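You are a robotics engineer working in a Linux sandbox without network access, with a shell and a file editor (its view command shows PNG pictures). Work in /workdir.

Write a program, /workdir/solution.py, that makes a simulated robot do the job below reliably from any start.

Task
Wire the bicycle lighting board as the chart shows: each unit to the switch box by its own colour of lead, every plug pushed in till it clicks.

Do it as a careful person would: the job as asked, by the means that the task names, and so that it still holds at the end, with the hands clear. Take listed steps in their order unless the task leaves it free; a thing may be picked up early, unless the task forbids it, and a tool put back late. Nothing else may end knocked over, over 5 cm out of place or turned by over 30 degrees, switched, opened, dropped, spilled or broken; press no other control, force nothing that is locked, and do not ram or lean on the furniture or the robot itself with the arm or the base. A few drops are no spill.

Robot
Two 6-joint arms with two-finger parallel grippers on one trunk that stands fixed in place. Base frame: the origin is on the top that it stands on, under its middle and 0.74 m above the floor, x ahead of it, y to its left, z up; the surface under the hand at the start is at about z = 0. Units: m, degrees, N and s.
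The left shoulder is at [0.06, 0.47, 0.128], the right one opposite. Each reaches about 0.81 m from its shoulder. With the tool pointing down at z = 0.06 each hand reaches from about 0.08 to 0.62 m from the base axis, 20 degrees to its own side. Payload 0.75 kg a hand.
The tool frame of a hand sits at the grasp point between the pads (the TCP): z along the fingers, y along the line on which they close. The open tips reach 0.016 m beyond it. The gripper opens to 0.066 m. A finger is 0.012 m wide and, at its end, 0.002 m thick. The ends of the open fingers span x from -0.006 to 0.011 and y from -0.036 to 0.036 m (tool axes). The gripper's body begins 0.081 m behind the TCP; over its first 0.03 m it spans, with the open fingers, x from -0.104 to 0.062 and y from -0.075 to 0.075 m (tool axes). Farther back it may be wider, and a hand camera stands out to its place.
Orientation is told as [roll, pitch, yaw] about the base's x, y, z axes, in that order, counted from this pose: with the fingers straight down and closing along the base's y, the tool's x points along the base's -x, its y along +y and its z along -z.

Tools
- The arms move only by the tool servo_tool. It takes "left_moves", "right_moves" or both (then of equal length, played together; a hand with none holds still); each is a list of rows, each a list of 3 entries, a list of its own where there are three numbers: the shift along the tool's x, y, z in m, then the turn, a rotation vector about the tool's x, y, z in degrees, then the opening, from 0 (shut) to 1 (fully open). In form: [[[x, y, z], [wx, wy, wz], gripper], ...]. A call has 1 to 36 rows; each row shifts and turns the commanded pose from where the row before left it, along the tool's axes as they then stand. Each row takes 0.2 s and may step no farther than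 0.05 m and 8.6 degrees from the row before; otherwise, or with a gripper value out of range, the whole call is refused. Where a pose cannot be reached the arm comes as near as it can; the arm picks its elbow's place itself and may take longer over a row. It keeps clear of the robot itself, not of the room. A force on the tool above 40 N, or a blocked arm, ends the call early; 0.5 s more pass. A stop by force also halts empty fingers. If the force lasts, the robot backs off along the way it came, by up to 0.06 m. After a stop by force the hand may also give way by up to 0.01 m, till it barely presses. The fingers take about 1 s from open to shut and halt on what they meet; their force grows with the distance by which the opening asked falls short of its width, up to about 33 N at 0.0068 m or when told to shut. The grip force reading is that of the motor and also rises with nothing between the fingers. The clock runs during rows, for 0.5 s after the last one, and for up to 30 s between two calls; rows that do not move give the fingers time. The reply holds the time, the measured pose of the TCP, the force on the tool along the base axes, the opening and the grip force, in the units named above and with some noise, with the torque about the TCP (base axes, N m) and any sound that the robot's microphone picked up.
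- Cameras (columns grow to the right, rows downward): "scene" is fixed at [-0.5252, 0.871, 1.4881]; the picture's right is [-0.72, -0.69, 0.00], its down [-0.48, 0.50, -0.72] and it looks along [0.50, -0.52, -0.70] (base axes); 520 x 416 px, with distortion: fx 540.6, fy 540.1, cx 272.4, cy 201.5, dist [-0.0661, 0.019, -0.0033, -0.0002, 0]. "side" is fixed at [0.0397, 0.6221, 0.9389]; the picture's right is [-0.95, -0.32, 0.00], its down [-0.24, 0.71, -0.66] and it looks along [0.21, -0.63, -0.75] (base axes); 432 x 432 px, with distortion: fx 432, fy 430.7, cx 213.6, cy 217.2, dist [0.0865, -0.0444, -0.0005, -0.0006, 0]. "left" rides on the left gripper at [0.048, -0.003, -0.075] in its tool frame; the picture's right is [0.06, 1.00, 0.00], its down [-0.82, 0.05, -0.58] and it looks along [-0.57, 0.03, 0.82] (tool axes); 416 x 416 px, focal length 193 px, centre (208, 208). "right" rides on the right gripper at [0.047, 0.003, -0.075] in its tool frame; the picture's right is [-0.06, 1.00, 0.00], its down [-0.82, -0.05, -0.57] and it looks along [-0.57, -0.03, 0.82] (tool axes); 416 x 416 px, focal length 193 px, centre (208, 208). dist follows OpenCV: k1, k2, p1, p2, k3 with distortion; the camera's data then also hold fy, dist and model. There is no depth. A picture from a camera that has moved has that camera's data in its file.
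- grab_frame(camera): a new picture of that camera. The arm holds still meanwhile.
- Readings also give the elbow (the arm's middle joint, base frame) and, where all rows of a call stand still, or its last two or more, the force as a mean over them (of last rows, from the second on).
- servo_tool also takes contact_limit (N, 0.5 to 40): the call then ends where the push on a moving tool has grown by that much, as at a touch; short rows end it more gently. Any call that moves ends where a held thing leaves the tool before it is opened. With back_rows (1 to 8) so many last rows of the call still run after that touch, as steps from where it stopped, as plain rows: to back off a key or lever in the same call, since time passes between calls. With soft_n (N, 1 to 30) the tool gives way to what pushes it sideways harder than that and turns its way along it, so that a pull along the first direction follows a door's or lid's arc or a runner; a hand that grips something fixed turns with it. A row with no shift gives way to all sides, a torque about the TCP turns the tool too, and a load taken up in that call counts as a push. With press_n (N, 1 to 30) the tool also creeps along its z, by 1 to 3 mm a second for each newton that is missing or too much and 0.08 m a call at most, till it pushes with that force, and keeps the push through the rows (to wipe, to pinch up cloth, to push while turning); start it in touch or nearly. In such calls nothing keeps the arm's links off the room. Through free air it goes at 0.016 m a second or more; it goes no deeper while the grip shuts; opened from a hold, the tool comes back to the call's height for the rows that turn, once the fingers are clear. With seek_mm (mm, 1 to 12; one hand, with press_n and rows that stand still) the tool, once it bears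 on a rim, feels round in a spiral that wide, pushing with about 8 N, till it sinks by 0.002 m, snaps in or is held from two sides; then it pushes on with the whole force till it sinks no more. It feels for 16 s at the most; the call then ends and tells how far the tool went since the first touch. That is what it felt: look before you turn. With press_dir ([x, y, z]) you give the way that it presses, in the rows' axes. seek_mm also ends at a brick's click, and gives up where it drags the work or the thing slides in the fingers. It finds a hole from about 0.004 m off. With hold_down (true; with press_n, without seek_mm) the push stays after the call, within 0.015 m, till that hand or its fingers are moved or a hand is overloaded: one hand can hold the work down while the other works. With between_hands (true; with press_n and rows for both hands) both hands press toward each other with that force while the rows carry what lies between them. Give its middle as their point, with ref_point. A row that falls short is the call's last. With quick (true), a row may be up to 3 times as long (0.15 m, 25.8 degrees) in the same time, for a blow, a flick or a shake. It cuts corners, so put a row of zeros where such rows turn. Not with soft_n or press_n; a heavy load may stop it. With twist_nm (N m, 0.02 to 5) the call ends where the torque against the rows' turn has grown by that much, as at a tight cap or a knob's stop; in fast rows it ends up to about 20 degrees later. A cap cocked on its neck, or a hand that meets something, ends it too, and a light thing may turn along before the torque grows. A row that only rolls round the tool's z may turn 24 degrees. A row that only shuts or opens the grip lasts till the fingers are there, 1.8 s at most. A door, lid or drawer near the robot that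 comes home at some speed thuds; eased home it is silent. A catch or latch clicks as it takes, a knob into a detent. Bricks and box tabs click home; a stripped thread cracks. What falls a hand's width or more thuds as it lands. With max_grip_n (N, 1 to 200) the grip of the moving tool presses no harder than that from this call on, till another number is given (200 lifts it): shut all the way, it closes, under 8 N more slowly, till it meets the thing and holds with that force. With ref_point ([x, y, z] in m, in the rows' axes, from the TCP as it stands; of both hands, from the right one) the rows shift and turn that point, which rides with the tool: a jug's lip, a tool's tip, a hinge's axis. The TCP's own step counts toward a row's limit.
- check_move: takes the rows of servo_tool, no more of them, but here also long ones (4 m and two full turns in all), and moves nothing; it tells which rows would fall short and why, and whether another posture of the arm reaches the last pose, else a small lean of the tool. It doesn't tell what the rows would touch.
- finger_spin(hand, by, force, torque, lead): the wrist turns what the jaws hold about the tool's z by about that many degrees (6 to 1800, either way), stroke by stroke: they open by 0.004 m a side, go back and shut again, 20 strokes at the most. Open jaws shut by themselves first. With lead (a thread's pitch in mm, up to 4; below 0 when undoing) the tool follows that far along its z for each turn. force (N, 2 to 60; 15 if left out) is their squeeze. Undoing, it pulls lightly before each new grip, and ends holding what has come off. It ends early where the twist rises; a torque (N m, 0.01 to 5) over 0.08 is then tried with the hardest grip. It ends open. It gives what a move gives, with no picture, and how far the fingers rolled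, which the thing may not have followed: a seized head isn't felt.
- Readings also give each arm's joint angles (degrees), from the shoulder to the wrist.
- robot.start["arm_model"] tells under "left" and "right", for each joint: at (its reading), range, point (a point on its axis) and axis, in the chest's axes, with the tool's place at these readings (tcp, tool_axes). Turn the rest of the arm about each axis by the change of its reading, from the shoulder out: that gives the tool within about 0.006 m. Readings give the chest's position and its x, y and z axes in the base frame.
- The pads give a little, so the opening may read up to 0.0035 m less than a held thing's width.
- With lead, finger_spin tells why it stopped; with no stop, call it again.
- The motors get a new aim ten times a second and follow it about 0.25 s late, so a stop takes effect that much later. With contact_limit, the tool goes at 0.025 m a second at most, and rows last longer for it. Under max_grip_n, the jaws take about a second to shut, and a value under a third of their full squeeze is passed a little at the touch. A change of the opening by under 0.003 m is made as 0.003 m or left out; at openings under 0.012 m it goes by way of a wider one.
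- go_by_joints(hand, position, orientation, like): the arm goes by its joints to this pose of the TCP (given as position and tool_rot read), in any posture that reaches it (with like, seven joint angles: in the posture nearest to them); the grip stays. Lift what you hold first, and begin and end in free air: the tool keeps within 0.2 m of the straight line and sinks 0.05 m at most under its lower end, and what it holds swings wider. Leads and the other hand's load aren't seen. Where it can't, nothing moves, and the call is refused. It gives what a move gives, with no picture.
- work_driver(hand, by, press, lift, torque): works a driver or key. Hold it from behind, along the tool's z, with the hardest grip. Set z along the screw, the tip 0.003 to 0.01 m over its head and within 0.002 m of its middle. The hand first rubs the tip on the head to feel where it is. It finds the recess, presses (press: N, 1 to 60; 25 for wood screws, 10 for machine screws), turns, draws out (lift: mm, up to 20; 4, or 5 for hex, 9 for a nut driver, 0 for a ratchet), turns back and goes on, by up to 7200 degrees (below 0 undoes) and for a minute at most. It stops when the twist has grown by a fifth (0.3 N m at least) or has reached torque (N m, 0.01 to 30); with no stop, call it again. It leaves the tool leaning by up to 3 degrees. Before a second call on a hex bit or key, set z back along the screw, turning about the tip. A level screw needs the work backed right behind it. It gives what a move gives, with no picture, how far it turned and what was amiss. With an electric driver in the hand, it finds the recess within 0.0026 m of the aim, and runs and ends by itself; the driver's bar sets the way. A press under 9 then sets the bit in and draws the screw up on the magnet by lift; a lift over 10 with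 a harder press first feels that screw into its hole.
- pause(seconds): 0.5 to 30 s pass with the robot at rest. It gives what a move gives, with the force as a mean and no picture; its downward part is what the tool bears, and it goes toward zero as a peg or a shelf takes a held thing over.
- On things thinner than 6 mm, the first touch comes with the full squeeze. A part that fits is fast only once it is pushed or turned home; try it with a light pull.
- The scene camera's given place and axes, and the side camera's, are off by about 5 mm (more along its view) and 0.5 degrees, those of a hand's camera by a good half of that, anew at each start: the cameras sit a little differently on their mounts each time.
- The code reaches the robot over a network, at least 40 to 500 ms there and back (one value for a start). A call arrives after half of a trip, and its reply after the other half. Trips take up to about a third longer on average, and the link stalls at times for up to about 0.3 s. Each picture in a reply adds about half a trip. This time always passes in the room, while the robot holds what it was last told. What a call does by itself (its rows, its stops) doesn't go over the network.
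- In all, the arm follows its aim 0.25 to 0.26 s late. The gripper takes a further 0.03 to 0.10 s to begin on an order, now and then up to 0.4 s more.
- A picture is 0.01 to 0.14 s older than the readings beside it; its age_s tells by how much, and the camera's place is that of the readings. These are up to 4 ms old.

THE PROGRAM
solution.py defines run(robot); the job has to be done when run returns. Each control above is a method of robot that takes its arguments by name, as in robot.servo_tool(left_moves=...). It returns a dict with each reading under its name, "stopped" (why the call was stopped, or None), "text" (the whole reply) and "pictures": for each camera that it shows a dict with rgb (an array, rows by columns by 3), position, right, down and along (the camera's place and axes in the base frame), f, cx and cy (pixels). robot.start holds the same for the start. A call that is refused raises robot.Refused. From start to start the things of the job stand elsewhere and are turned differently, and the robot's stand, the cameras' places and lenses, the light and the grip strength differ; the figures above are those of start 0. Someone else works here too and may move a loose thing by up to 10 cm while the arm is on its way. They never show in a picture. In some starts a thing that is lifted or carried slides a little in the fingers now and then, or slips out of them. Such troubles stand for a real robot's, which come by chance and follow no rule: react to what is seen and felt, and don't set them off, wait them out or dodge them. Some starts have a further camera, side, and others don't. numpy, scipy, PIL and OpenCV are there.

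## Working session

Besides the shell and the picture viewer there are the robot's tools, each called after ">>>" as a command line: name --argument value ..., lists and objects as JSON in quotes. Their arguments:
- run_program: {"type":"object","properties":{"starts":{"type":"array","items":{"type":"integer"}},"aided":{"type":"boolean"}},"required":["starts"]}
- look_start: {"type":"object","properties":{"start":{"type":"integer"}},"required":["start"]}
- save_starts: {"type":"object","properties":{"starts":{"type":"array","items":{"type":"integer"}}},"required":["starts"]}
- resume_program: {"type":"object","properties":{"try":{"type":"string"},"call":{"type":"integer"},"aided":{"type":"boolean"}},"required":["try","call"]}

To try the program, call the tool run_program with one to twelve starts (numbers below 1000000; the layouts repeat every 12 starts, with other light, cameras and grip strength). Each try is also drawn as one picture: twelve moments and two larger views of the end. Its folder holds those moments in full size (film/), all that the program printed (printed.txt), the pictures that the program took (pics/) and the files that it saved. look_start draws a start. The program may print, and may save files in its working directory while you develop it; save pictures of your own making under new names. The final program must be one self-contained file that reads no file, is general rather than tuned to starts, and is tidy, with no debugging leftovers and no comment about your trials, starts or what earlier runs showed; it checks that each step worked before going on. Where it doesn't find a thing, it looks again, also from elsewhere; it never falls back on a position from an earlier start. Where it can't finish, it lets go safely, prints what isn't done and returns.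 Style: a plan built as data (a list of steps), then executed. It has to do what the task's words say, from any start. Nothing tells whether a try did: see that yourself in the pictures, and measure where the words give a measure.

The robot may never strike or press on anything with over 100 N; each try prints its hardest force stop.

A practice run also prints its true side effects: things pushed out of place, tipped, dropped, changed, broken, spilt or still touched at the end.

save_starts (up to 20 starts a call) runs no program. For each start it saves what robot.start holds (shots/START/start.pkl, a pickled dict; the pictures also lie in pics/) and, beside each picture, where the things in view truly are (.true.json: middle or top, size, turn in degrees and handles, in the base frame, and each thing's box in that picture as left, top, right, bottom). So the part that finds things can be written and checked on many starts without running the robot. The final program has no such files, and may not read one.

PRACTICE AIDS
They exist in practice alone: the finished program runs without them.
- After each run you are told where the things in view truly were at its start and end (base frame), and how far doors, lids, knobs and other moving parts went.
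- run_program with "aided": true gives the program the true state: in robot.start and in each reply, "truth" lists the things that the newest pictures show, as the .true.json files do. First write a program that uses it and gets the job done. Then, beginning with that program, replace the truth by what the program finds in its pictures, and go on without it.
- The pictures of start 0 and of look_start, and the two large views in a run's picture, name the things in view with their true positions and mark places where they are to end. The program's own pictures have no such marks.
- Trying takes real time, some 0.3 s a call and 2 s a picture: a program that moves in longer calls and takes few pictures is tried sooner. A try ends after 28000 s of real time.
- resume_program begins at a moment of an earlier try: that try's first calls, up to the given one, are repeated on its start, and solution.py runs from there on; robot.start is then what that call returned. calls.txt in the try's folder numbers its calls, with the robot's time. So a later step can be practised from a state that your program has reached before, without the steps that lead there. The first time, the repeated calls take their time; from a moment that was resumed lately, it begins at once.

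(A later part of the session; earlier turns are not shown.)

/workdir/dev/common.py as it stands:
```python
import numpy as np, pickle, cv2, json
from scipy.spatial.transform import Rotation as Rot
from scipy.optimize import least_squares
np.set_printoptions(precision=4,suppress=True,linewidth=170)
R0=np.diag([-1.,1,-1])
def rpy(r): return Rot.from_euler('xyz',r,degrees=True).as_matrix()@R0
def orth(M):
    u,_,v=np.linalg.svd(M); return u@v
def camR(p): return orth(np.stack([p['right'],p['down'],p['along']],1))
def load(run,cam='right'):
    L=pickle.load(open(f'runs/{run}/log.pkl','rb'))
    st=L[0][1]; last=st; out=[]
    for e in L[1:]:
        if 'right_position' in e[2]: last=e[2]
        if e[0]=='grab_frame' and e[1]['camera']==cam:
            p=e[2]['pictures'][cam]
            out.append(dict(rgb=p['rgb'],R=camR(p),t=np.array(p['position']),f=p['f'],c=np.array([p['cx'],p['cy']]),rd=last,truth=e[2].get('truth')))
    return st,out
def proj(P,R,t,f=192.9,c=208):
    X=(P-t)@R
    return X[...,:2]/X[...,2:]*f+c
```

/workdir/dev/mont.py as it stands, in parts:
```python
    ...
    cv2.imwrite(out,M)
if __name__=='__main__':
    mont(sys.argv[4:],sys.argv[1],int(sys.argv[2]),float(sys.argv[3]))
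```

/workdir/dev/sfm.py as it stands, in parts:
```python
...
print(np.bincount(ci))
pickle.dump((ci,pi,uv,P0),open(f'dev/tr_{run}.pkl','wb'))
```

```bash
cd /workdir; cat >> dev/common.py <<'E'
J6=[0,1,3,4,5,6]
class Arm:
    def __init__(s,st,h):
        m=st['arm_model'][h]
        s.at=np.radians(np.array(m['at'])[J6]); s.pt=np.array(m['point'])[J6]+np.array(st['chest position'])
        s.ax=np.array(m['axis'])[J6]; s.ax/=np.linalg.norm(s.ax,axis=1)[:,None]
        s.tcp=np.array(m['tcp'])+np.array(st['chest position']); s.R=orth(np.array(m['tool_axes']).T)
    def fk(s,q,full=False):
        R=np.eye(3);t=np.zeros(3);A=[];P=[]
        for i in range(6):
            A.append(R@s.ax[i]);P.append(R@s.pt[i]+t)
            Ri=cv2.Rodrigues(s.ax[i]*(q[i]-s.at[i]))[0]
            t=t+R@(s.pt[i]-Ri@s.pt[i]);R=R@Ri
        p=R@s.tcp+t
        if full: return p,R@s.R,np.array(A),np.array(P)
        return p,R@s.R
    def jac(s,q,pt=None):
        p,R,A,P=s.fk(q,True)
        if pt is not None: p=pt
        return np.r_[np.cross(A,p-P).T,A.T]
def qof(rd,h='right'): return np.radians(np.array(rd[h+'_joint angles'])[J6])
E
cat > dev/ba.py <<'E'
import sys; sys.path.insert(0,'dev')
from common import *
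import scipy.sparse as sp, scipy.sparse.linalg as spl
run=sys.argv[1]
st,V=load(run); ci,pi,uv,P=pickle.load(open(f'dev/tr_{run}.pkl','rb'))
arm=Arm(st,'right')
n=len(V); m=len(P)
for v in V[:3]:
    p,R=arm.fk(qof(v['rd'])); print(p-v['rd']['right_position'], R.T@(v['t']-p), np.degrees(Rot.from_matrix(R.T@v['R']).as_rotvec()))
Rs=np.array([v['R'] for v in V]); ts=np.array([v['t'] for v in V]); R_=Rs.copy(); t_=ts.copy()
for it in range(40):
    X=np.einsum('ni,nij->nj',P[pi]-ts[ci],Rs[ci]); r=X[:,:2]/X[:,2:]*192.9+208-uv
    e=np.linalg.norm(r,axis=1); s=max(0.4,8*0.7**it); w=1/np.sqrt(1+(e/s)**2)/0.3
    D=np.zeros((len(r),2,3)); D[:,0,0]=D[:,1,1]=192.9/X[:,2]; D[:,:,2]=-192.9*X[:,:2]/X[:,2:]**2
    JP=np.einsum('nab,ncb->nac',D,Rs[ci])*w[:,None,None]
    d=P[pi]-ts[ci]; S=np.zeros((len(r),3,3)); S[:,0,1]=-d[:,2];S[:,0,2]=d[:,1];S[:,1,0]=d[:,2];S[:,1,2]=-d[:,0];S[:,2,0]=-d[:,1];S[:,2,1]=d[:,0]
    Jc=np.concatenate([-JP,JP@S,JP],2)
    rows=np.repeat(np.arange(2*len(r)),9); cols=np.concatenate([6*ci[:,None]+np.arange(6),6*n+3*pi[:,None]+np.arange(3)],1); cols=np.repeat(cols,2,0).ravel()
    J=sp.csr_matrix((Jc.ravel(),(rows,cols)),shape=(2*len(r),6*n+3*m))
    pw=np.r_[np.tile([1/0.01]*3+[1/0.1]*3,n),np.full(3*m,3.)]**2
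    pr=np.r_[np.c_[ts-t_,Rot.from_matrix(Rs@R_.transpose(0,2,1)).as_rotvec()].ravel(),np.zeros(3*m)]
    dx=-spl.spsolve((J.T@J+sp.diags(pw)).tocsc(),J.T@(r*w[:,None]).ravel()+pw*pr)
    dc=dx[:6*n].reshape(n,6); ts+=dc[:,:3]; Rs=Rot.from_rotvec(dc[:,3:]).as_matrix()@Rs; P+=dx[6*n:].reshape(m,3)
print('median err',np.median(e),(e>1.5).mean())
for i in range(n): print(i,(ci==i).sum(),(ts[i]-t_[i])*1000,np.degrees(Rot.from_matrix(Rs[i]@R_[i].T).as_rotvec()),V[i]['rd']['right_position'])
pickle.dump((Rs,ts,P,np.bincount(ci)),open(f'dev/ba_{run}.pkl','wb'))
E
for r in 004_start1 004_start2 004_start7; do python3 dev/ba.py $r; done
```

```text
[-0.0001 -0.0004 -0.0003] [ 0.046   0.0029 -0.0754] [-26.9508 -28.5282  90.226 ]
[-0.     -0.0003 -0.0002] [ 0.046   0.0035 -0.075 ] [-26.9523 -28.4827  90.2709]
[0.0004 0.0001 0.0006] [ 0.0465  0.0022 -0.0745] [-26.7668 -28.5372  90.2908]
median err 0.146125754165913 0.023862788963460103
0 128 [ 2.3693 -0.6381 -0.8925] [-0.365  -1.4033 -0.2706] [0.3207, -0.4172, 0.2003]
1 29 [-0.0389  0.2548  0.0059] [ 0.517  -0.788   0.6014] [0.3413, -0.4219, 0.1121]
2 148 [-0.3645 -2.5012  2.9346] [-1.081  -1.166  -1.2839] [0.26, -0.4208, 0.1295]
3 29 [-0.293  -2.4388  2.161 ] [-0.6269 -0.3653 -0.5306] [0.3545, -0.4197, 0.0652]
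4 211 [ 2.4137  0.0768 -0.4297] [ 0.4722 -1.2575 -0.1958] [0.3224, -0.3022, 0.1959]
5 158 [-1.0105  0.789   0.1262] [ 0.9891 -0.5023  0.7705] [0.3411, -0.2968, 0.1181]
6 269 [-2.7567  2.7966  1.454 ] [1.2138 0.2418 1.2308] [0.2609, -0.2975, 0.1279]
7 34 [-0.3796 -0.1702  1.4776] [0.8528 0.1424 0.6562] [0.357, -0.3033, 0.0697]
8 148 [ 1.7653  0.7943 -2.0212] [ 1.0984 -0.967   0.0845] [0.3198, -0.1811, 0.1982]
9 207 [ 0.4529 -0.2793 -0.6833] [ 1.3114 -0.2681  0.7491] [0.3423, -0.1781, 0.1149]
10 224 [ 0.5546  0.7038 -0.164 ] [1.4916 0.3503 1.024 ] [0.2609, -0.1801, 0.1273]
11 80 [-0.8762  0.0969 -0.8338] [ 1.1348 -0.6727  0.2274] [0.3577, -0.1821, 0.0697]
12 145 [ 3.6322  0.8207 -2.3911] [ 1.3322 -0.7091  0.1579] [0.3184, -0.0591, 0.1989]
13 109 [-0.1956 -0.7268 -0.679 ] [ 1.3334 -0.6594  0.2963] [0.3418, -0.0598, 0.1029]
14 224 [-1.1605  0.9563  0.6359] [1.3293 0.4203 1.1723] [0.2631, -0.0608, 0.1315]
15 68 [ 1.1675 -1.2649 -1.2798] [ 1.3521 -0.1918  0.5373] [0.3588, -0.0603, 0.0768]
16 76 [ 3.7622  0.0784 -2.7776] [ 1.4313 -0.8036 -0.0769] [0.3189, 0.0201, 0.1975]
17 125 [ 2.7952 -0.9875 -2.6412] [ 1.3189 -0.576   0.4513] [0.34, 0.0216, 0.1112]
18 153 [0.4332 0.1547 0.0903] [1.3836 0.2141 1.0781] [0.2597, 0.0206, 0.1179]
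19 23 [ 0.285   0.1469 -2.9672] [ 0.9363 -1.0416 -0.1052] [0.3628, 0.0173, 0.0816]
20 46 [-0.6253 -1.477  -0.5298] [1.3922 0.01   0.808 ] [0.3571, -0.0564, 0.0409]
21 164 [ 0.7182 -0.4154 -0.763 ] [ 1.4619 -0.0892  0.728 ] [0.3019, -0.0604, 0.1011]
22 91 [-2.2431 -0.8272 -0.0355] [ 1.2841 -0.1215  0.9679] [0.3579, -0.179, 0.0515]
23 274 [-0.8633  0.5448  0.2843] [ 1.4064 -0.059   0.8059] [0.3022, -0.1804, 0.1011]
24 25 [-2.9575 -1.4922 -0.4764] [ 1.2928 -0.8999  1.4432] [0.3576, -0.2984, 0.0515]
25 160 [-1.1359  0.9411  1.3415] [ 1.1468 -0.432   0.7666] [0.3012, -0.3012, 0.1004]
26 25 [-0.4728 -0.7885  6.041 ] [0.1077 0.8799 0.2944] [0.36, -0.4186, 0.0536]
27 93 [-0.3386  0.2111  1.3663] [-0.0415 -1.2819  0.042 ] [0.3008, -0.4209, 0.0971]
28 305 [-0.6939  0.8611  0.3984] [ 1.3762 -0.085   0.791 ] [0.3016, -0.2036, 0.0976]
29 330 [-0.5624  0.7592  0.1934] [ 1.3978 -0.0629  0.7893] [0.2992, -0.2011, 0.0978]
30 327 [-0.5297  0.8022  0.5217] [ 1.3781 -0.0087  0.7825] [0.2978, -0.1993, 0.0975]
31 300 [-1.0477  0.663   0.2675] [ 1.3854 -0.0815  0.7916] [0.2982, -0.2001, 0.0967]
32 312 [-0.8796  0.7647  0.1924] [ 1.3985 -0.1041  0.7998] [0.2974, -0.2027, 0.0973]
33 324 [-0.919   0.7888  0.0734] [ 1.3811 -0.0809  0.7975] [0.2984, -0.2008, 0.0985]
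[-0.     -0.0004 -0.0001] [ 0.0476  0.0016 -0.0756] [-26.8482 -28.4976  90.2687]
[ 0.0001 -0.0004  0.0003] [ 0.0474  0.002  -0.0752] [-26.8141 -28.4544  90.1857]
[ 0.0002 -0.0002 -0.0002] [ 0.0479  0.0018 -0.0757] [-26.8001 -28.4676  90.2663]
median err 0.138959333210665 0.025418994413407822
0 80 [-0.227  -2.7434 -3.1944] [-2.3738  1.0121  0.3628] [0.3199, -0.4177, 0.1988]
1 29 [-1.4717  1.2216 -1.7661] [-1.8857  0.9252  1.4267] [0.3409, -0.4216, 0.1134]
2 98 [-5.2221 -2.5504 -3.8391] [-2.1209  1.8883  1.087 ] [0.2611, -0.4209, 0.1287]
3 37 [-2.7005 -1.908  -1.0812] [-1.3646  3.2352  2.5215] [0.3562, -0.4196, 0.0675]
4 165 [ 1.4514 -3.475  -3.0725] [-2.1137 -0.0034  0.5096] [0.3206, -0.3026, 0.1943]
5 127 [-0.2276 -0.6956 -1.4583] [-1.6983 -0.2972  1.2613] [0.3418, -0.2973, 0.121]
6 194 [1.2979 1.5828 0.3784] [-0.9767 -1.2176  1.0661] [0.262, -0.3002, 0.1263]
7 23 [-1.4941  0.3879 -1.0117] [-1.6713  0.4344  1.6445] [0.3561, -0.3029, 0.069]
8 140 [ 3.3367 -3.3165 -1.4623] [-1.562  -1.003   0.3372] [0.3208, -0.1807, 0.2004]
9 137 [ 0.4378  1.3662 -0.7619] [-1.3005 -1.0359  1.0224] [0.3412, -0.1764, 0.1149]
10 146 [1.5874 5.1416 2.0783] [-0.5553 -1.5433  1.0383] [0.2608, -0.1802, 0.1251]
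11 57 [-1.2056  1.7098 -0.8691] [-1.963  -0.3932  0.744 ] [0.3573, -0.1833, 0.0718]
12 146 [ 3.7321 -2.3358  1.0865] [-1.0649 -1.3202 -0.1239] [0.3191, -0.0584, 0.1996]
13 74 [ 0.7757 -2.4055 -0.9434] [-1.306  -1.058   0.9784] [0.3438, -0.0601, 0.1029]
14 123 [1.2402 0.7573 2.7571] [-0.3291 -1.7019  0.7985] [0.2583, -0.0599, 0.13]
15 48 [-0.7239  0.8955 -0.1554] [-1.4229 -1.5343  0.4159] [0.3608, -0.0639, 0.0772]
16 69 [ 4.1821 -3.8661  1.1059] [-1.0151 -1.3578 -0.5523] [0.3203, 0.0227, 0.1996]
17 90 [ 0.9714 -0.6813  2.4312] [-0.8983 -1.4893 -0.0034] [0.3406, 0.0208, 0.1131]
18 96 [0.0981 0.5521 4.7844] [-0.2529 -1.6473  0.469 ] [0.2587, 0.0212, 0.1156]
19 36 [ 1.0447 -2.6644  2.8437] [-1.0497 -0.7652  0.6242] [0.362, 0.0183, 0.0826]
20 56 [-1.5426  0.8637  0.514 ] [-1.1159 -1.4151  1.1793] [0.3595, -0.0578, 0.0402]
21 109 [1.0526 0.4524 2.1112] [-0.7978 -1.4511  0.8362] [0.3009, -0.06, 0.1018]
22 61 [-1.6871  2.2699 -0.7761] [-1.4492 -0.6757  1.3565] [0.3573, -0.1786, 0.0504]
23 147 [0.7269 0.9548 0.327 ] [-1.1048 -1.1174  1.2387] [0.3017, -0.1805, 0.1004]
24 25 [-2.5928  0.8787 -0.8436] [-1.6029  0.8509  1.9585] [0.3595, -0.2984, 0.0534]
25 78 [-0.2781  0.4097 -0.9699] [-1.5754 -0.399   1.4225] [0.3007, -0.3013, 0.1007]
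26 36 [-2.973   0.4398  2.5418] [-1.3286  4.5645  2.4243] [0.3584, -0.4202, 0.0511]
27 52 [-2.9441 -1.4987 -1.7915] [-1.8767  1.1991  1.6956] [0.3004, -0.4177, 0.0974]
28 171 [ 0.5008  1.3832 -0.1028] [-1.1742 -1.0165  1.2698] [0.3029, -0.2041, 0.0988]
29 197 [0.5843 1.2784 0.0291] [-1.1386 -1.0305  1.2712] [0.3004, -0.2008, 0.0991]
30 189 [0.6517 1.4818 0.3475] [-1.1328 -1.0081  1.2898] [0.2986, -0.1991, 0.098]
31 173 [0.5027 1.3945 0.1743] [-1.1195 -1.0689  1.272 ] [0.2989, -0.2, 0.0972]
32 182 [0.6709 1.2847 0.336 ] [-1.1449 -1.014   1.302 ] [0.2981, -0.203, 0.0986]
33 189 [0.4384 1.4371 0.253 ] [-1.1175 -1.0325  1.2667] [0.2995, -0.2011, 0.0993]
[-0.0002  0.0002  0.0001] [ 0.0482  0.0038 -0.0758] [-26.7997 -28.6361  90.3486]
[ 0.0003 -0.0003  0.0004] [ 0.0489  0.0034 -0.0756] [-26.7637 -28.5572  90.1868]
[-0.0002 -0.0002 -0.0004] [ 0.048   0.004  -0.0761] [-26.9101 -28.6224  90.202 ]
median err 0.13662800985345971 0.02926740592619524
0 135 [-1.4995  0.8361 -0.521 ] [0.2174 0.504  0.4742] [0.3206, -0.4184, 0.1982]
1 16 [-2.3337  2.3009  0.6177] [-0.2275  0.6791 -0.335 ] [0.3397, -0.421, 0.1142]
2 203 [-0.035   1.6219 -4.0399] [0.5167 0.1575 0.6233] [0.262, -0.4196, 0.1283]
3 29 [1.2845 1.7316 0.6238] [0.2846 0.9183 0.2513] [0.3568, -0.421, 0.0679]
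4 217 [-1.594  -0.4544 -0.1526] [-0.2348  0.5666  0.4104] [0.3198, -0.3002, 0.1937]
5 159 [-0.0179 -0.4082 -0.5758] [-0.5089  0.2556 -0.1539] [0.3432, -0.2985, 0.1189]
6 311 [ 0.0962 -2.1653 -2.4548] [-0.7552 -0.0223 -0.4056] [0.261, -0.2996, 0.1271]
7 41 [-0.8906  0.069  -4.1933] [-0.4355 -0.9889 -0.0727] [0.3553, -0.3027, 0.0704]
8 215 [-0.7166 -0.2675  0.7348] [-0.5313  0.4143  0.2657] [0.3224, -0.1822, 0.2005]
9 171 [-0.9039  0.4854  0.6486] [-0.747   0.3889 -0.1446] [0.3414, -0.1768, 0.114]
10 256 [-1.8597  0.3592 -0.0909] [-0.976   0.3487 -0.3173] [0.2594, -0.1794, 0.1225]
11 94 [ 0.2335  0.3102 -0.0051] [-0.7171  0.2108 -0.1599] [0.3569, -0.1813, 0.0741]
12 209 [-1.1033  0.4293  1.8264] [-0.7677  0.4251  0.3224] [0.3214, -0.06, 0.1997]
13 110 [ 1.6444 -0.2244 -0.4197] [-0.6631  0.1381  0.1145] [0.3423, -0.0597, 0.1011]
14 203 [ 0.3398 -1.4251 -1.1604] [-0.9021 -0.1342 -0.3319] [0.2596, -0.0587, 0.1305]
15 77 [0.8533 0.195  1.0549] [-0.6234  0.2557  0.2383] [0.359, -0.0618, 0.0793]
16 75 [-0.3803  0.3698  2.1124] [-0.7292  0.3151  0.5075] [0.3215, 0.0188, 0.1981]
17 106 [-0.0391  1.7823  1.5797] [-0.9063  0.3094  0.1351] [0.3402, 0.021, 0.1111]
18 158 [-0.6691 -0.0201 -0.2515] [-0.9993  0.0945 -0.2411] [0.2581, 0.0215, 0.117]
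19 48 [ 1.8713 -1.1045  6.2812] [-0.6268  1.6857  1.0105] [0.3618, 0.0188, 0.0815]
20 74 [0.8185 0.5067 0.8862] [-0.7793  0.2359 -0.0227] [0.3585, -0.0585, 0.0409]
21 184 [-0.0084  0.3563  0.1664] [-0.8954  0.1977 -0.0861] [0.302, -0.0602, 0.101]
22 76 [ 0.4878  0.2942 -1.8053] [-0.8077 -0.3433 -0.3072] [0.3573, -0.1788, 0.051]
23 276 [ 0.0241 -0.948  -0.8147] [-0.7995  0.1353 -0.1791] [0.3028, -0.1805, 0.1024]
24 46 [1.7433 0.1359 3.9089] [-0.6555  1.758  -0.3416] [0.3576, -0.2989, 0.0521]
25 167 [-0.2752 -0.7638 -1.5448] [-0.6355  0.2696 -0.16  ] [0.3021, -0.3003, 0.0986]
26 27 [ 2.6137 -1.0663  3.8748] [0.2582 2.1855 0.5219] [0.3567, -0.4197, 0.0528]
27 83 [-0.4383  0.493  -2.9122] [0.0305 0.3285 0.1369] [0.3014, -0.4221, 0.0979]
28 271 [-0.0795 -0.7947 -0.7638] [-0.8005  0.1478 -0.1888] [0.3028, -0.201, 0.0983]
29 269 [ 0.2167 -0.7183 -0.2802] [-0.8081  0.1654 -0.1796] [0.3, -0.1987, 0.0983]
30 289 [ 0.0504 -0.5203 -0.5611] [-0.8216  0.1596 -0.2152] [0.2981, -0.1954, 0.0978]
31 306 [ 0.0732 -0.5538 -0.6834] [-0.8025  0.1494 -0.1909] [0.2987, -0.1988, 0.0959]
32 302 [ 0.2939 -0.3797 -0.6426] [-0.7924  0.1749 -0.2061] [0.2978, -0.2011, 0.0968]
33 298 [ 0.1996 -0.4624 -0.4428] [-0.8014  0.1638 -0.1902] [0.2987, -0.1994, 0.0978]
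```

```bash
cd /workdir; cat > dev/fit.py <<'E'
import sys; sys.path.insert(0,'dev')
from common import *
for run in sys.argv[1:]:
    st,V=load(run); Rs,ts,P,cnt=pickle.load(open(f'dev/ba_{run}.pkl','rb'))
    arm=Arm(st,'right')
    A=[];b=[];W=[];names=None
    c0=np.array([0.45,-0.18,0.05])
    for i,v in enumerate(V):
        if cnt[i]<55: continue
        q=qof(v['rd']); J=arm.jac(q,v['t']); p,R,ax,pt=arm.fk(q,True)
        d=np.r_[ts[i]-v['t'],Rot.from_matrix(Rs[i]@v['R'].T).as_rotvec()]
        M=np.zeros((6,6));M[:3,:3]=v['R'];M[3:,3:]=v['R']
        G=np.zeros((6,7));G[:3,:3]=np.eye(3);G[3:,3:6]=np.eye(3);G[:3,3:6]=np.cross(np.eye(3),v['t']-c0).T;G[:3,6]=v['t']-c0
        # gravity torques
        ms=[(2,0.8,0.5*(pt[1]+pt[2])),(3,0.6,pt[3]),(5,0.3,pt[4]),(6,0.7,0.6*pt[5]+0.4*p)]
        tau=np.array([sum(np.cross(c-pt[j],[0,0,-9.8*m])@ax[j] for k,m,c in ms if j<k) for j in range(6)])
        A.append(np.c_[J,M,G,J*tau,J*np.sign(tau)]);b.append(d)
    A=np.array(A);b=np.array(b)
    w=np.array([1/0.0005]*3+[1/0.0015]*3)
    for nm,sig in (('off',[0.05]*6+[0.003]*3+[0.006]*3+[1]*7+[1e-7]*12),('off+flex',[0.05]*6+[0.003]*3+[0.006]*3+[1]*7+[0.03]*6+[1e-7]*6),('off+flex+bl',[0.05]*6+[0.003]*3+[0.006]*3+[1]*7+[0.03]*6+[0.01]*6)):
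        sig=np.array(sig)
        Aw=(A*w[None,:,None]).reshape(-1,A.shape[2]); bw=(b*w).ravel()
        H=Aw.T@Aw+np.diag(1/sig**2); x=np.linalg.solve(H,Aw.T@bw); sd=np.sqrt(np.diag(np.linalg.inv(H)))
        r=b-A@x
        print(run,nm,'rms mm',r[:,:3].std(0)*1000,'deg',np.degrees(r[:,3:].std(0)))
        print('   off',np.degrees(x[:6]).round(2),'+-',np.degrees(sd[:6]).round(2),'mount',x[6:9]*1000,np.degrees(x[9:12]).round(2),'\n   gauge',x[12:15]*1000,np.degrees(x[15:18]).round(2),x[18].round(4),'flex',np.degrees(x[19:25]).round(2),'bl',np.degrees(x[25:]).round(2))
E
python3 dev/fit.py 004_start1 004_start2 004_start7
```

```text
004_start1 off rms mm [0.2052 0.2382 0.2282] deg [0.0335 0.073  0.0575]
   off [-0.    0.24  0.35 -0.8  -2.74  0.13] +- [2.86 0.09 0.08 0.04 0.07 0.35] mount [2.3817 1.3716 0.4022] [ 0.13 -0.04 -0.07] 
   gauge [-7.1621 -7.9649 -0.0164] [-0.15  0.73 -0.58] -0.0094 flex [ 0. -0. -0. -0. -0. -0.] bl [ 0.  0.  0.  0. -0. -0.]
004_start1 off+flex rms mm [0.2034 0.2365 0.2326] deg [0.0331 0.0721 0.0578]
   off [-0.    0.24  0.4  -0.81 -2.71  0.14] +- [2.86 0.12 0.25 0.08 0.08 0.35] mount [2.3785 1.4431 0.2942] [ 0.16 -0.04 -0.06] 
   gauge [-7.1585 -7.948  -0.1618] [-0.15  0.72 -0.58] -0.0094 flex [ 0.    0.   -0.01 -0.03 -0.08 -0.  ] bl [ 0.  0.  0.  0.  0. -0.]
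004_start1 off+flex+bl rms mm [0.2035 0.2347 0.2325] deg [0.0333 0.0719 0.0572]
   off [-0.    0.23  0.38 -0.82 -2.73  0.12] +- [2.86 0.57 0.61 0.08 0.09 0.35] mount [2.3876 1.4217 0.3042] [ 0.15 -0.04 -0.06] 
   gauge [-7.1646 -7.9498 -0.1249] [-0.15  0.73 -0.58] -0.0094 flex [ 0.    0.   -0.01 -0.05 -0.1  -0.  ] bl [ 0.    0.01  0.02  0.01  0.01 -0.03]
004_start2 off rms mm [0.2187 0.4851 0.2759] deg [0.0985 0.0772 0.1596]
   off [ 0.    0.18 -0.36 -3.16  0.9   0.1 ] +- [2.86 0.1  0.08 0.04 0.07 0.35] mount [-0.888   1.5638 -6.9016] [-0.16 -0.03 -0.03] 
   gauge [ -4.1071   6.9628 -10.0187] [0.83 1.39 0.16] -0.007 flex [ 0. -0.  0.  0.  0.  0.] bl [ 0.  0. -0. -0.  0.  0.]
004_start2 off+flex rms mm [0.2187 0.5219 0.2482] deg [0.0935 0.0745 0.1506]
   off [ 0.    0.28 -0.28 -3.02  0.74  0.01] +- [2.86 0.12 0.26 0.08 0.08 0.35] mount [-0.952   1.248  -6.2336] [-0.33 -0.08 -0.06] 
   gauge [-4.3087  6.6325 -9.233 ] [0.82 1.41 0.13] -0.007 flex [ 0.   -0.01 -0.02  0.1   0.66  0.  ] bl [ 0.  0. -0.  0. -0.  0.]
004_start2 off+flex+bl rms mm [0.2241 0.5232 0.2508] deg [0.0918 0.0778 0.1471]
   off [ 0.    0.28 -0.22 -3.    0.75 -0.01] +- [2.86 0.57 0.62 0.09 0.09 0.65] mount [-1.0802  1.3611 -6.2457] [-0.34 -0.12 -0.09] 
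   gauge [-4.3206  6.6971 -9.236 ] [0.84 1.4  0.13] -0.0071 flex [ 0.   -0.01 -0.03 -0.06  0.9   0.  ] bl [ 0.    0.01 -0.01  0.06 -0.07 -0.  ]
004_start7 off rms mm [0.239  0.2649 0.3993] deg [0.039 0.094 0.054]
   off [ 0.   -0.43  0.28  0.8   1.06 -0.68] +- [2.86 0.09 0.08 0.04 0.07 0.34] mount [-3.0742  1.844  -2.7732] [-0.22 -0.18 -0.08] 
   gauge [ 6.8171  6.6873 -3.6513] [ 0.11 -0.43  0.16] 0.0078 flex [ 0.  0.  0.  0.  0. -0.] bl [ 0. -0.  0. -0.  0.  0.]
004_start7 off+flex rms mm [0.2479 0.2611 0.4086] deg [0.0358 0.0872 0.0554]
   off [ 0.   -0.41  0.15  0.86  0.99 -0.71] +- [2.86 0.12 0.25 0.08 0.08 0.35] mount [-3.0775  1.6176 -2.4058] [-0.32 -0.2  -0.09] 
   gauge [ 6.7946  6.5749 -3.2223] [ 0.1  -0.4   0.15] 0.008 flex [ 0.   -0.    0.04  0.08  0.28 -0.  ] bl [ 0. -0.  0. -0. -0.  0.]
004_start7 off+flex+bl rms mm [0.2457 0.2583 0.4086] deg [0.0365 0.0871 0.0548]
   off [ 0.   -0.4   0.16  0.87  1.01 -0.68] +- [2.86 0.57 0.61 0.08 0.08 0.65] mount [-3.0765  1.6104 -2.4479] [-0.31 -0.2  -0.09] 
   gauge [ 6.8357  6.5781 -3.2321] [ 0.1  -0.41  0.15] 0.008 flex [ 0.   -0.    0.04  0.13  0.29  0.  ] bl [ 0.   -0.02  0.01 -0.03 -0.02  0.03]
```

```bash
cd /workdir; cat > dev/kba.py <<'E'
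import sys; sys.path.insert(0,'dev')
from common import *
import scipy.sparse as sp, scipy.sparse.linalg as spl
def kba(run):
    st,V=load(run); ci,pi,uv,P=pickle.load(open(f'dev/tr_{run}.pkl','rb')); P=pickle.load(open(f'dev/ba_{run}.pkl','rb'))[2]
    arm=Arm(st,'right'); n=len(V); m=len(P)
    def poses(x):
        Rs=[];ts=[]
        for v in V:
            q=qof(v['rd']); p0,Ra=arm.fk(q); p1,Rb=arm.fk(q+x[:6]); D=Rb@Ra.T
            R=D@v['R']; t=p1+D@(v['t']-p0)
            ts.append(t+R@x[6:9]); Rs.append(R@cv2.Rodrigues(x[9:12])[0])
        return np.array(Rs),np.array(ts)
    def res(x):
        Rs,ts=poses(x); X=np.einsum('ni,nij->nj',P[pi]-ts[ci],Rs[ci]); return X[:,:2]/X[:,2:]*192.9+208-uv,X,Rs
    x=np.zeros(12); sig=np.array([1e-5]+[0.05]*5+[0.004]*3+[0.006]*3)
    for it in range(25):
        r,X,Rs=res(x); e=np.linalg.norm(r,axis=1); s=max(0.4,8*0.7**it); w=1/np.sqrt(1+(e/s)**2)/0.5
        Jx=np.stack([((res(x+1e-6*np.eye(12)[k])[0]-r)*w[:,None]).ravel()/1e-6 for k in range(12)],1)
        D=np.zeros((len(r),2,3)); D[:,0,0]=D[:,1,1]=192.9/X[:,2]; D[:,:,2]=-192.9*X[:,:2]/X[:,2:]**2
        JP=np.einsum('nab,ncb->nac',D,Rs[ci])*w[:,None,None]
        JP=sp.csr_matrix((JP.ravel(),(np.repeat(np.arange(2*len(r)),3),np.repeat(3*pi[:,None]+np.arange(3),2,0).ravel())),shape=(2*len(r),3*m))
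        J=sp.hstack([sp.csr_matrix(Jx),JP]).tocsr(); pw=np.r_[1/sig**2,np.ones(3*m)]
        dx=-spl.spsolve((J.T@J+sp.diags(pw)).tocsc(),J.T@(r*w[:,None]).ravel()+np.r_[x/sig**2,np.zeros(3*m)])
        x+=dx[:12]; P+=dx[12:].reshape(m,3)
    print(run,'med',np.median(e),np.degrees(x[:6]),x[6:9]*1000,np.degrees(x[9:]))
    Rs,ts=poses(x)
    B=P[(P[:,2]<0.068)&(P[:,2]>0.005)]; B=B[abs(B[:,0]-np.median(B[:,0]))<0.012]
    for k in range(5):
        c=np.linalg.lstsq(np.c_[np.ones(len(B)),B[:,1]+0.2,B[:,2]-0.04],B[:,0],rcond=None)[0]; e=B[:,0]-np.c_[np.ones(len(B)),B[:,1]+0.2,B[:,2]-0.04]@c; B=B[abs(e)<2.5*e.std()]
    print('plane',c,e.std())
    pickle.dump((Rs,ts,P,c,x),open(f'dev/kba_{run}.pkl','wb'))
    G=np.stack([cv2.cvtColor(v['rgb'],cv2.COLOR_RGB2GRAY) for v in V]).astype(float)
    fm=(np.percentile(G,90,axis=0)<95).astype(np.uint8); fm[:140]=0; fm=cv2.dilate(fm,np.ones((9,9)))
    sc=2500; Y,Z=np.meshgrid(0.14-np.arange(1650)/sc,0.16-np.arange(450)/sc); Q=np.stack([c[0]+c[1]*(Y+0.2),Y,Z],-1)
    acc=np.zeros(Y.shape+(3,));W=np.zeros(Y.shape)+1e-9
    for v,R,t in zip(V,Rs,ts):
        u=(proj(Q,R,t)-0.5).astype(np.float32); d=np.linalg.norm(Q-t,axis=-1)
        w=cv2.remap(1-fm,u[...,0],u[...,1],cv2.INTER_NEAREST)*(((Q-t)@R)[...,2]>0.02)*((Q[...,0]-t[0])/d**3)**3
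        acc+=cv2.remap(v['rgb'],u[...,0],u[...,1],cv2.INTER_CUBIC)*w[...,None];W+=w
    return (acc/W[...,None]).astype(np.uint8)[...,::-1]
if __name__=='__main__':
    ims=[kba(r) for r in sys.argv[1:]]
    for r,i in zip(sys.argv[1:],ims): cv2.imwrite(f'dev/ortho_{r}.png',i)
    cv2.imwrite('dev/a.png',np.concatenate(ims))
E
python3 dev/kba.py 004_start1 004_start2 004_start7
```

```text
004_start1 med 0.19649640606277097 [-0.      0.2862  0.3565 -0.7812 -2.7183 -0.071 ] [3.1943 1.6377 1.0192] [ 0.1189 -0.1885  0.1126]
plane [0.4229 0.0049 0.0082] 0.0004157902691789299
004_start2 med 0.18048457441501342 [ 0.      0.1697 -0.2559 -3.1723  0.7978  0.0933] [-1.5144  1.57   -7.8572] [-0.1635  0.0288 -0.1364]
plane [ 0.4171  0.0182 -0.0159] 0.0005320049893585391
004_start7 med 0.19456700108292535 [ 0.     -0.5445  0.2753  0.758   1.0964 -0.8691] [-3.2274  1.8011 -2.9888] [-0.1769 -0.3084  0.1114]
plane [ 0.4562 -0.007  -0.0083] 0.0006115843861428311
```

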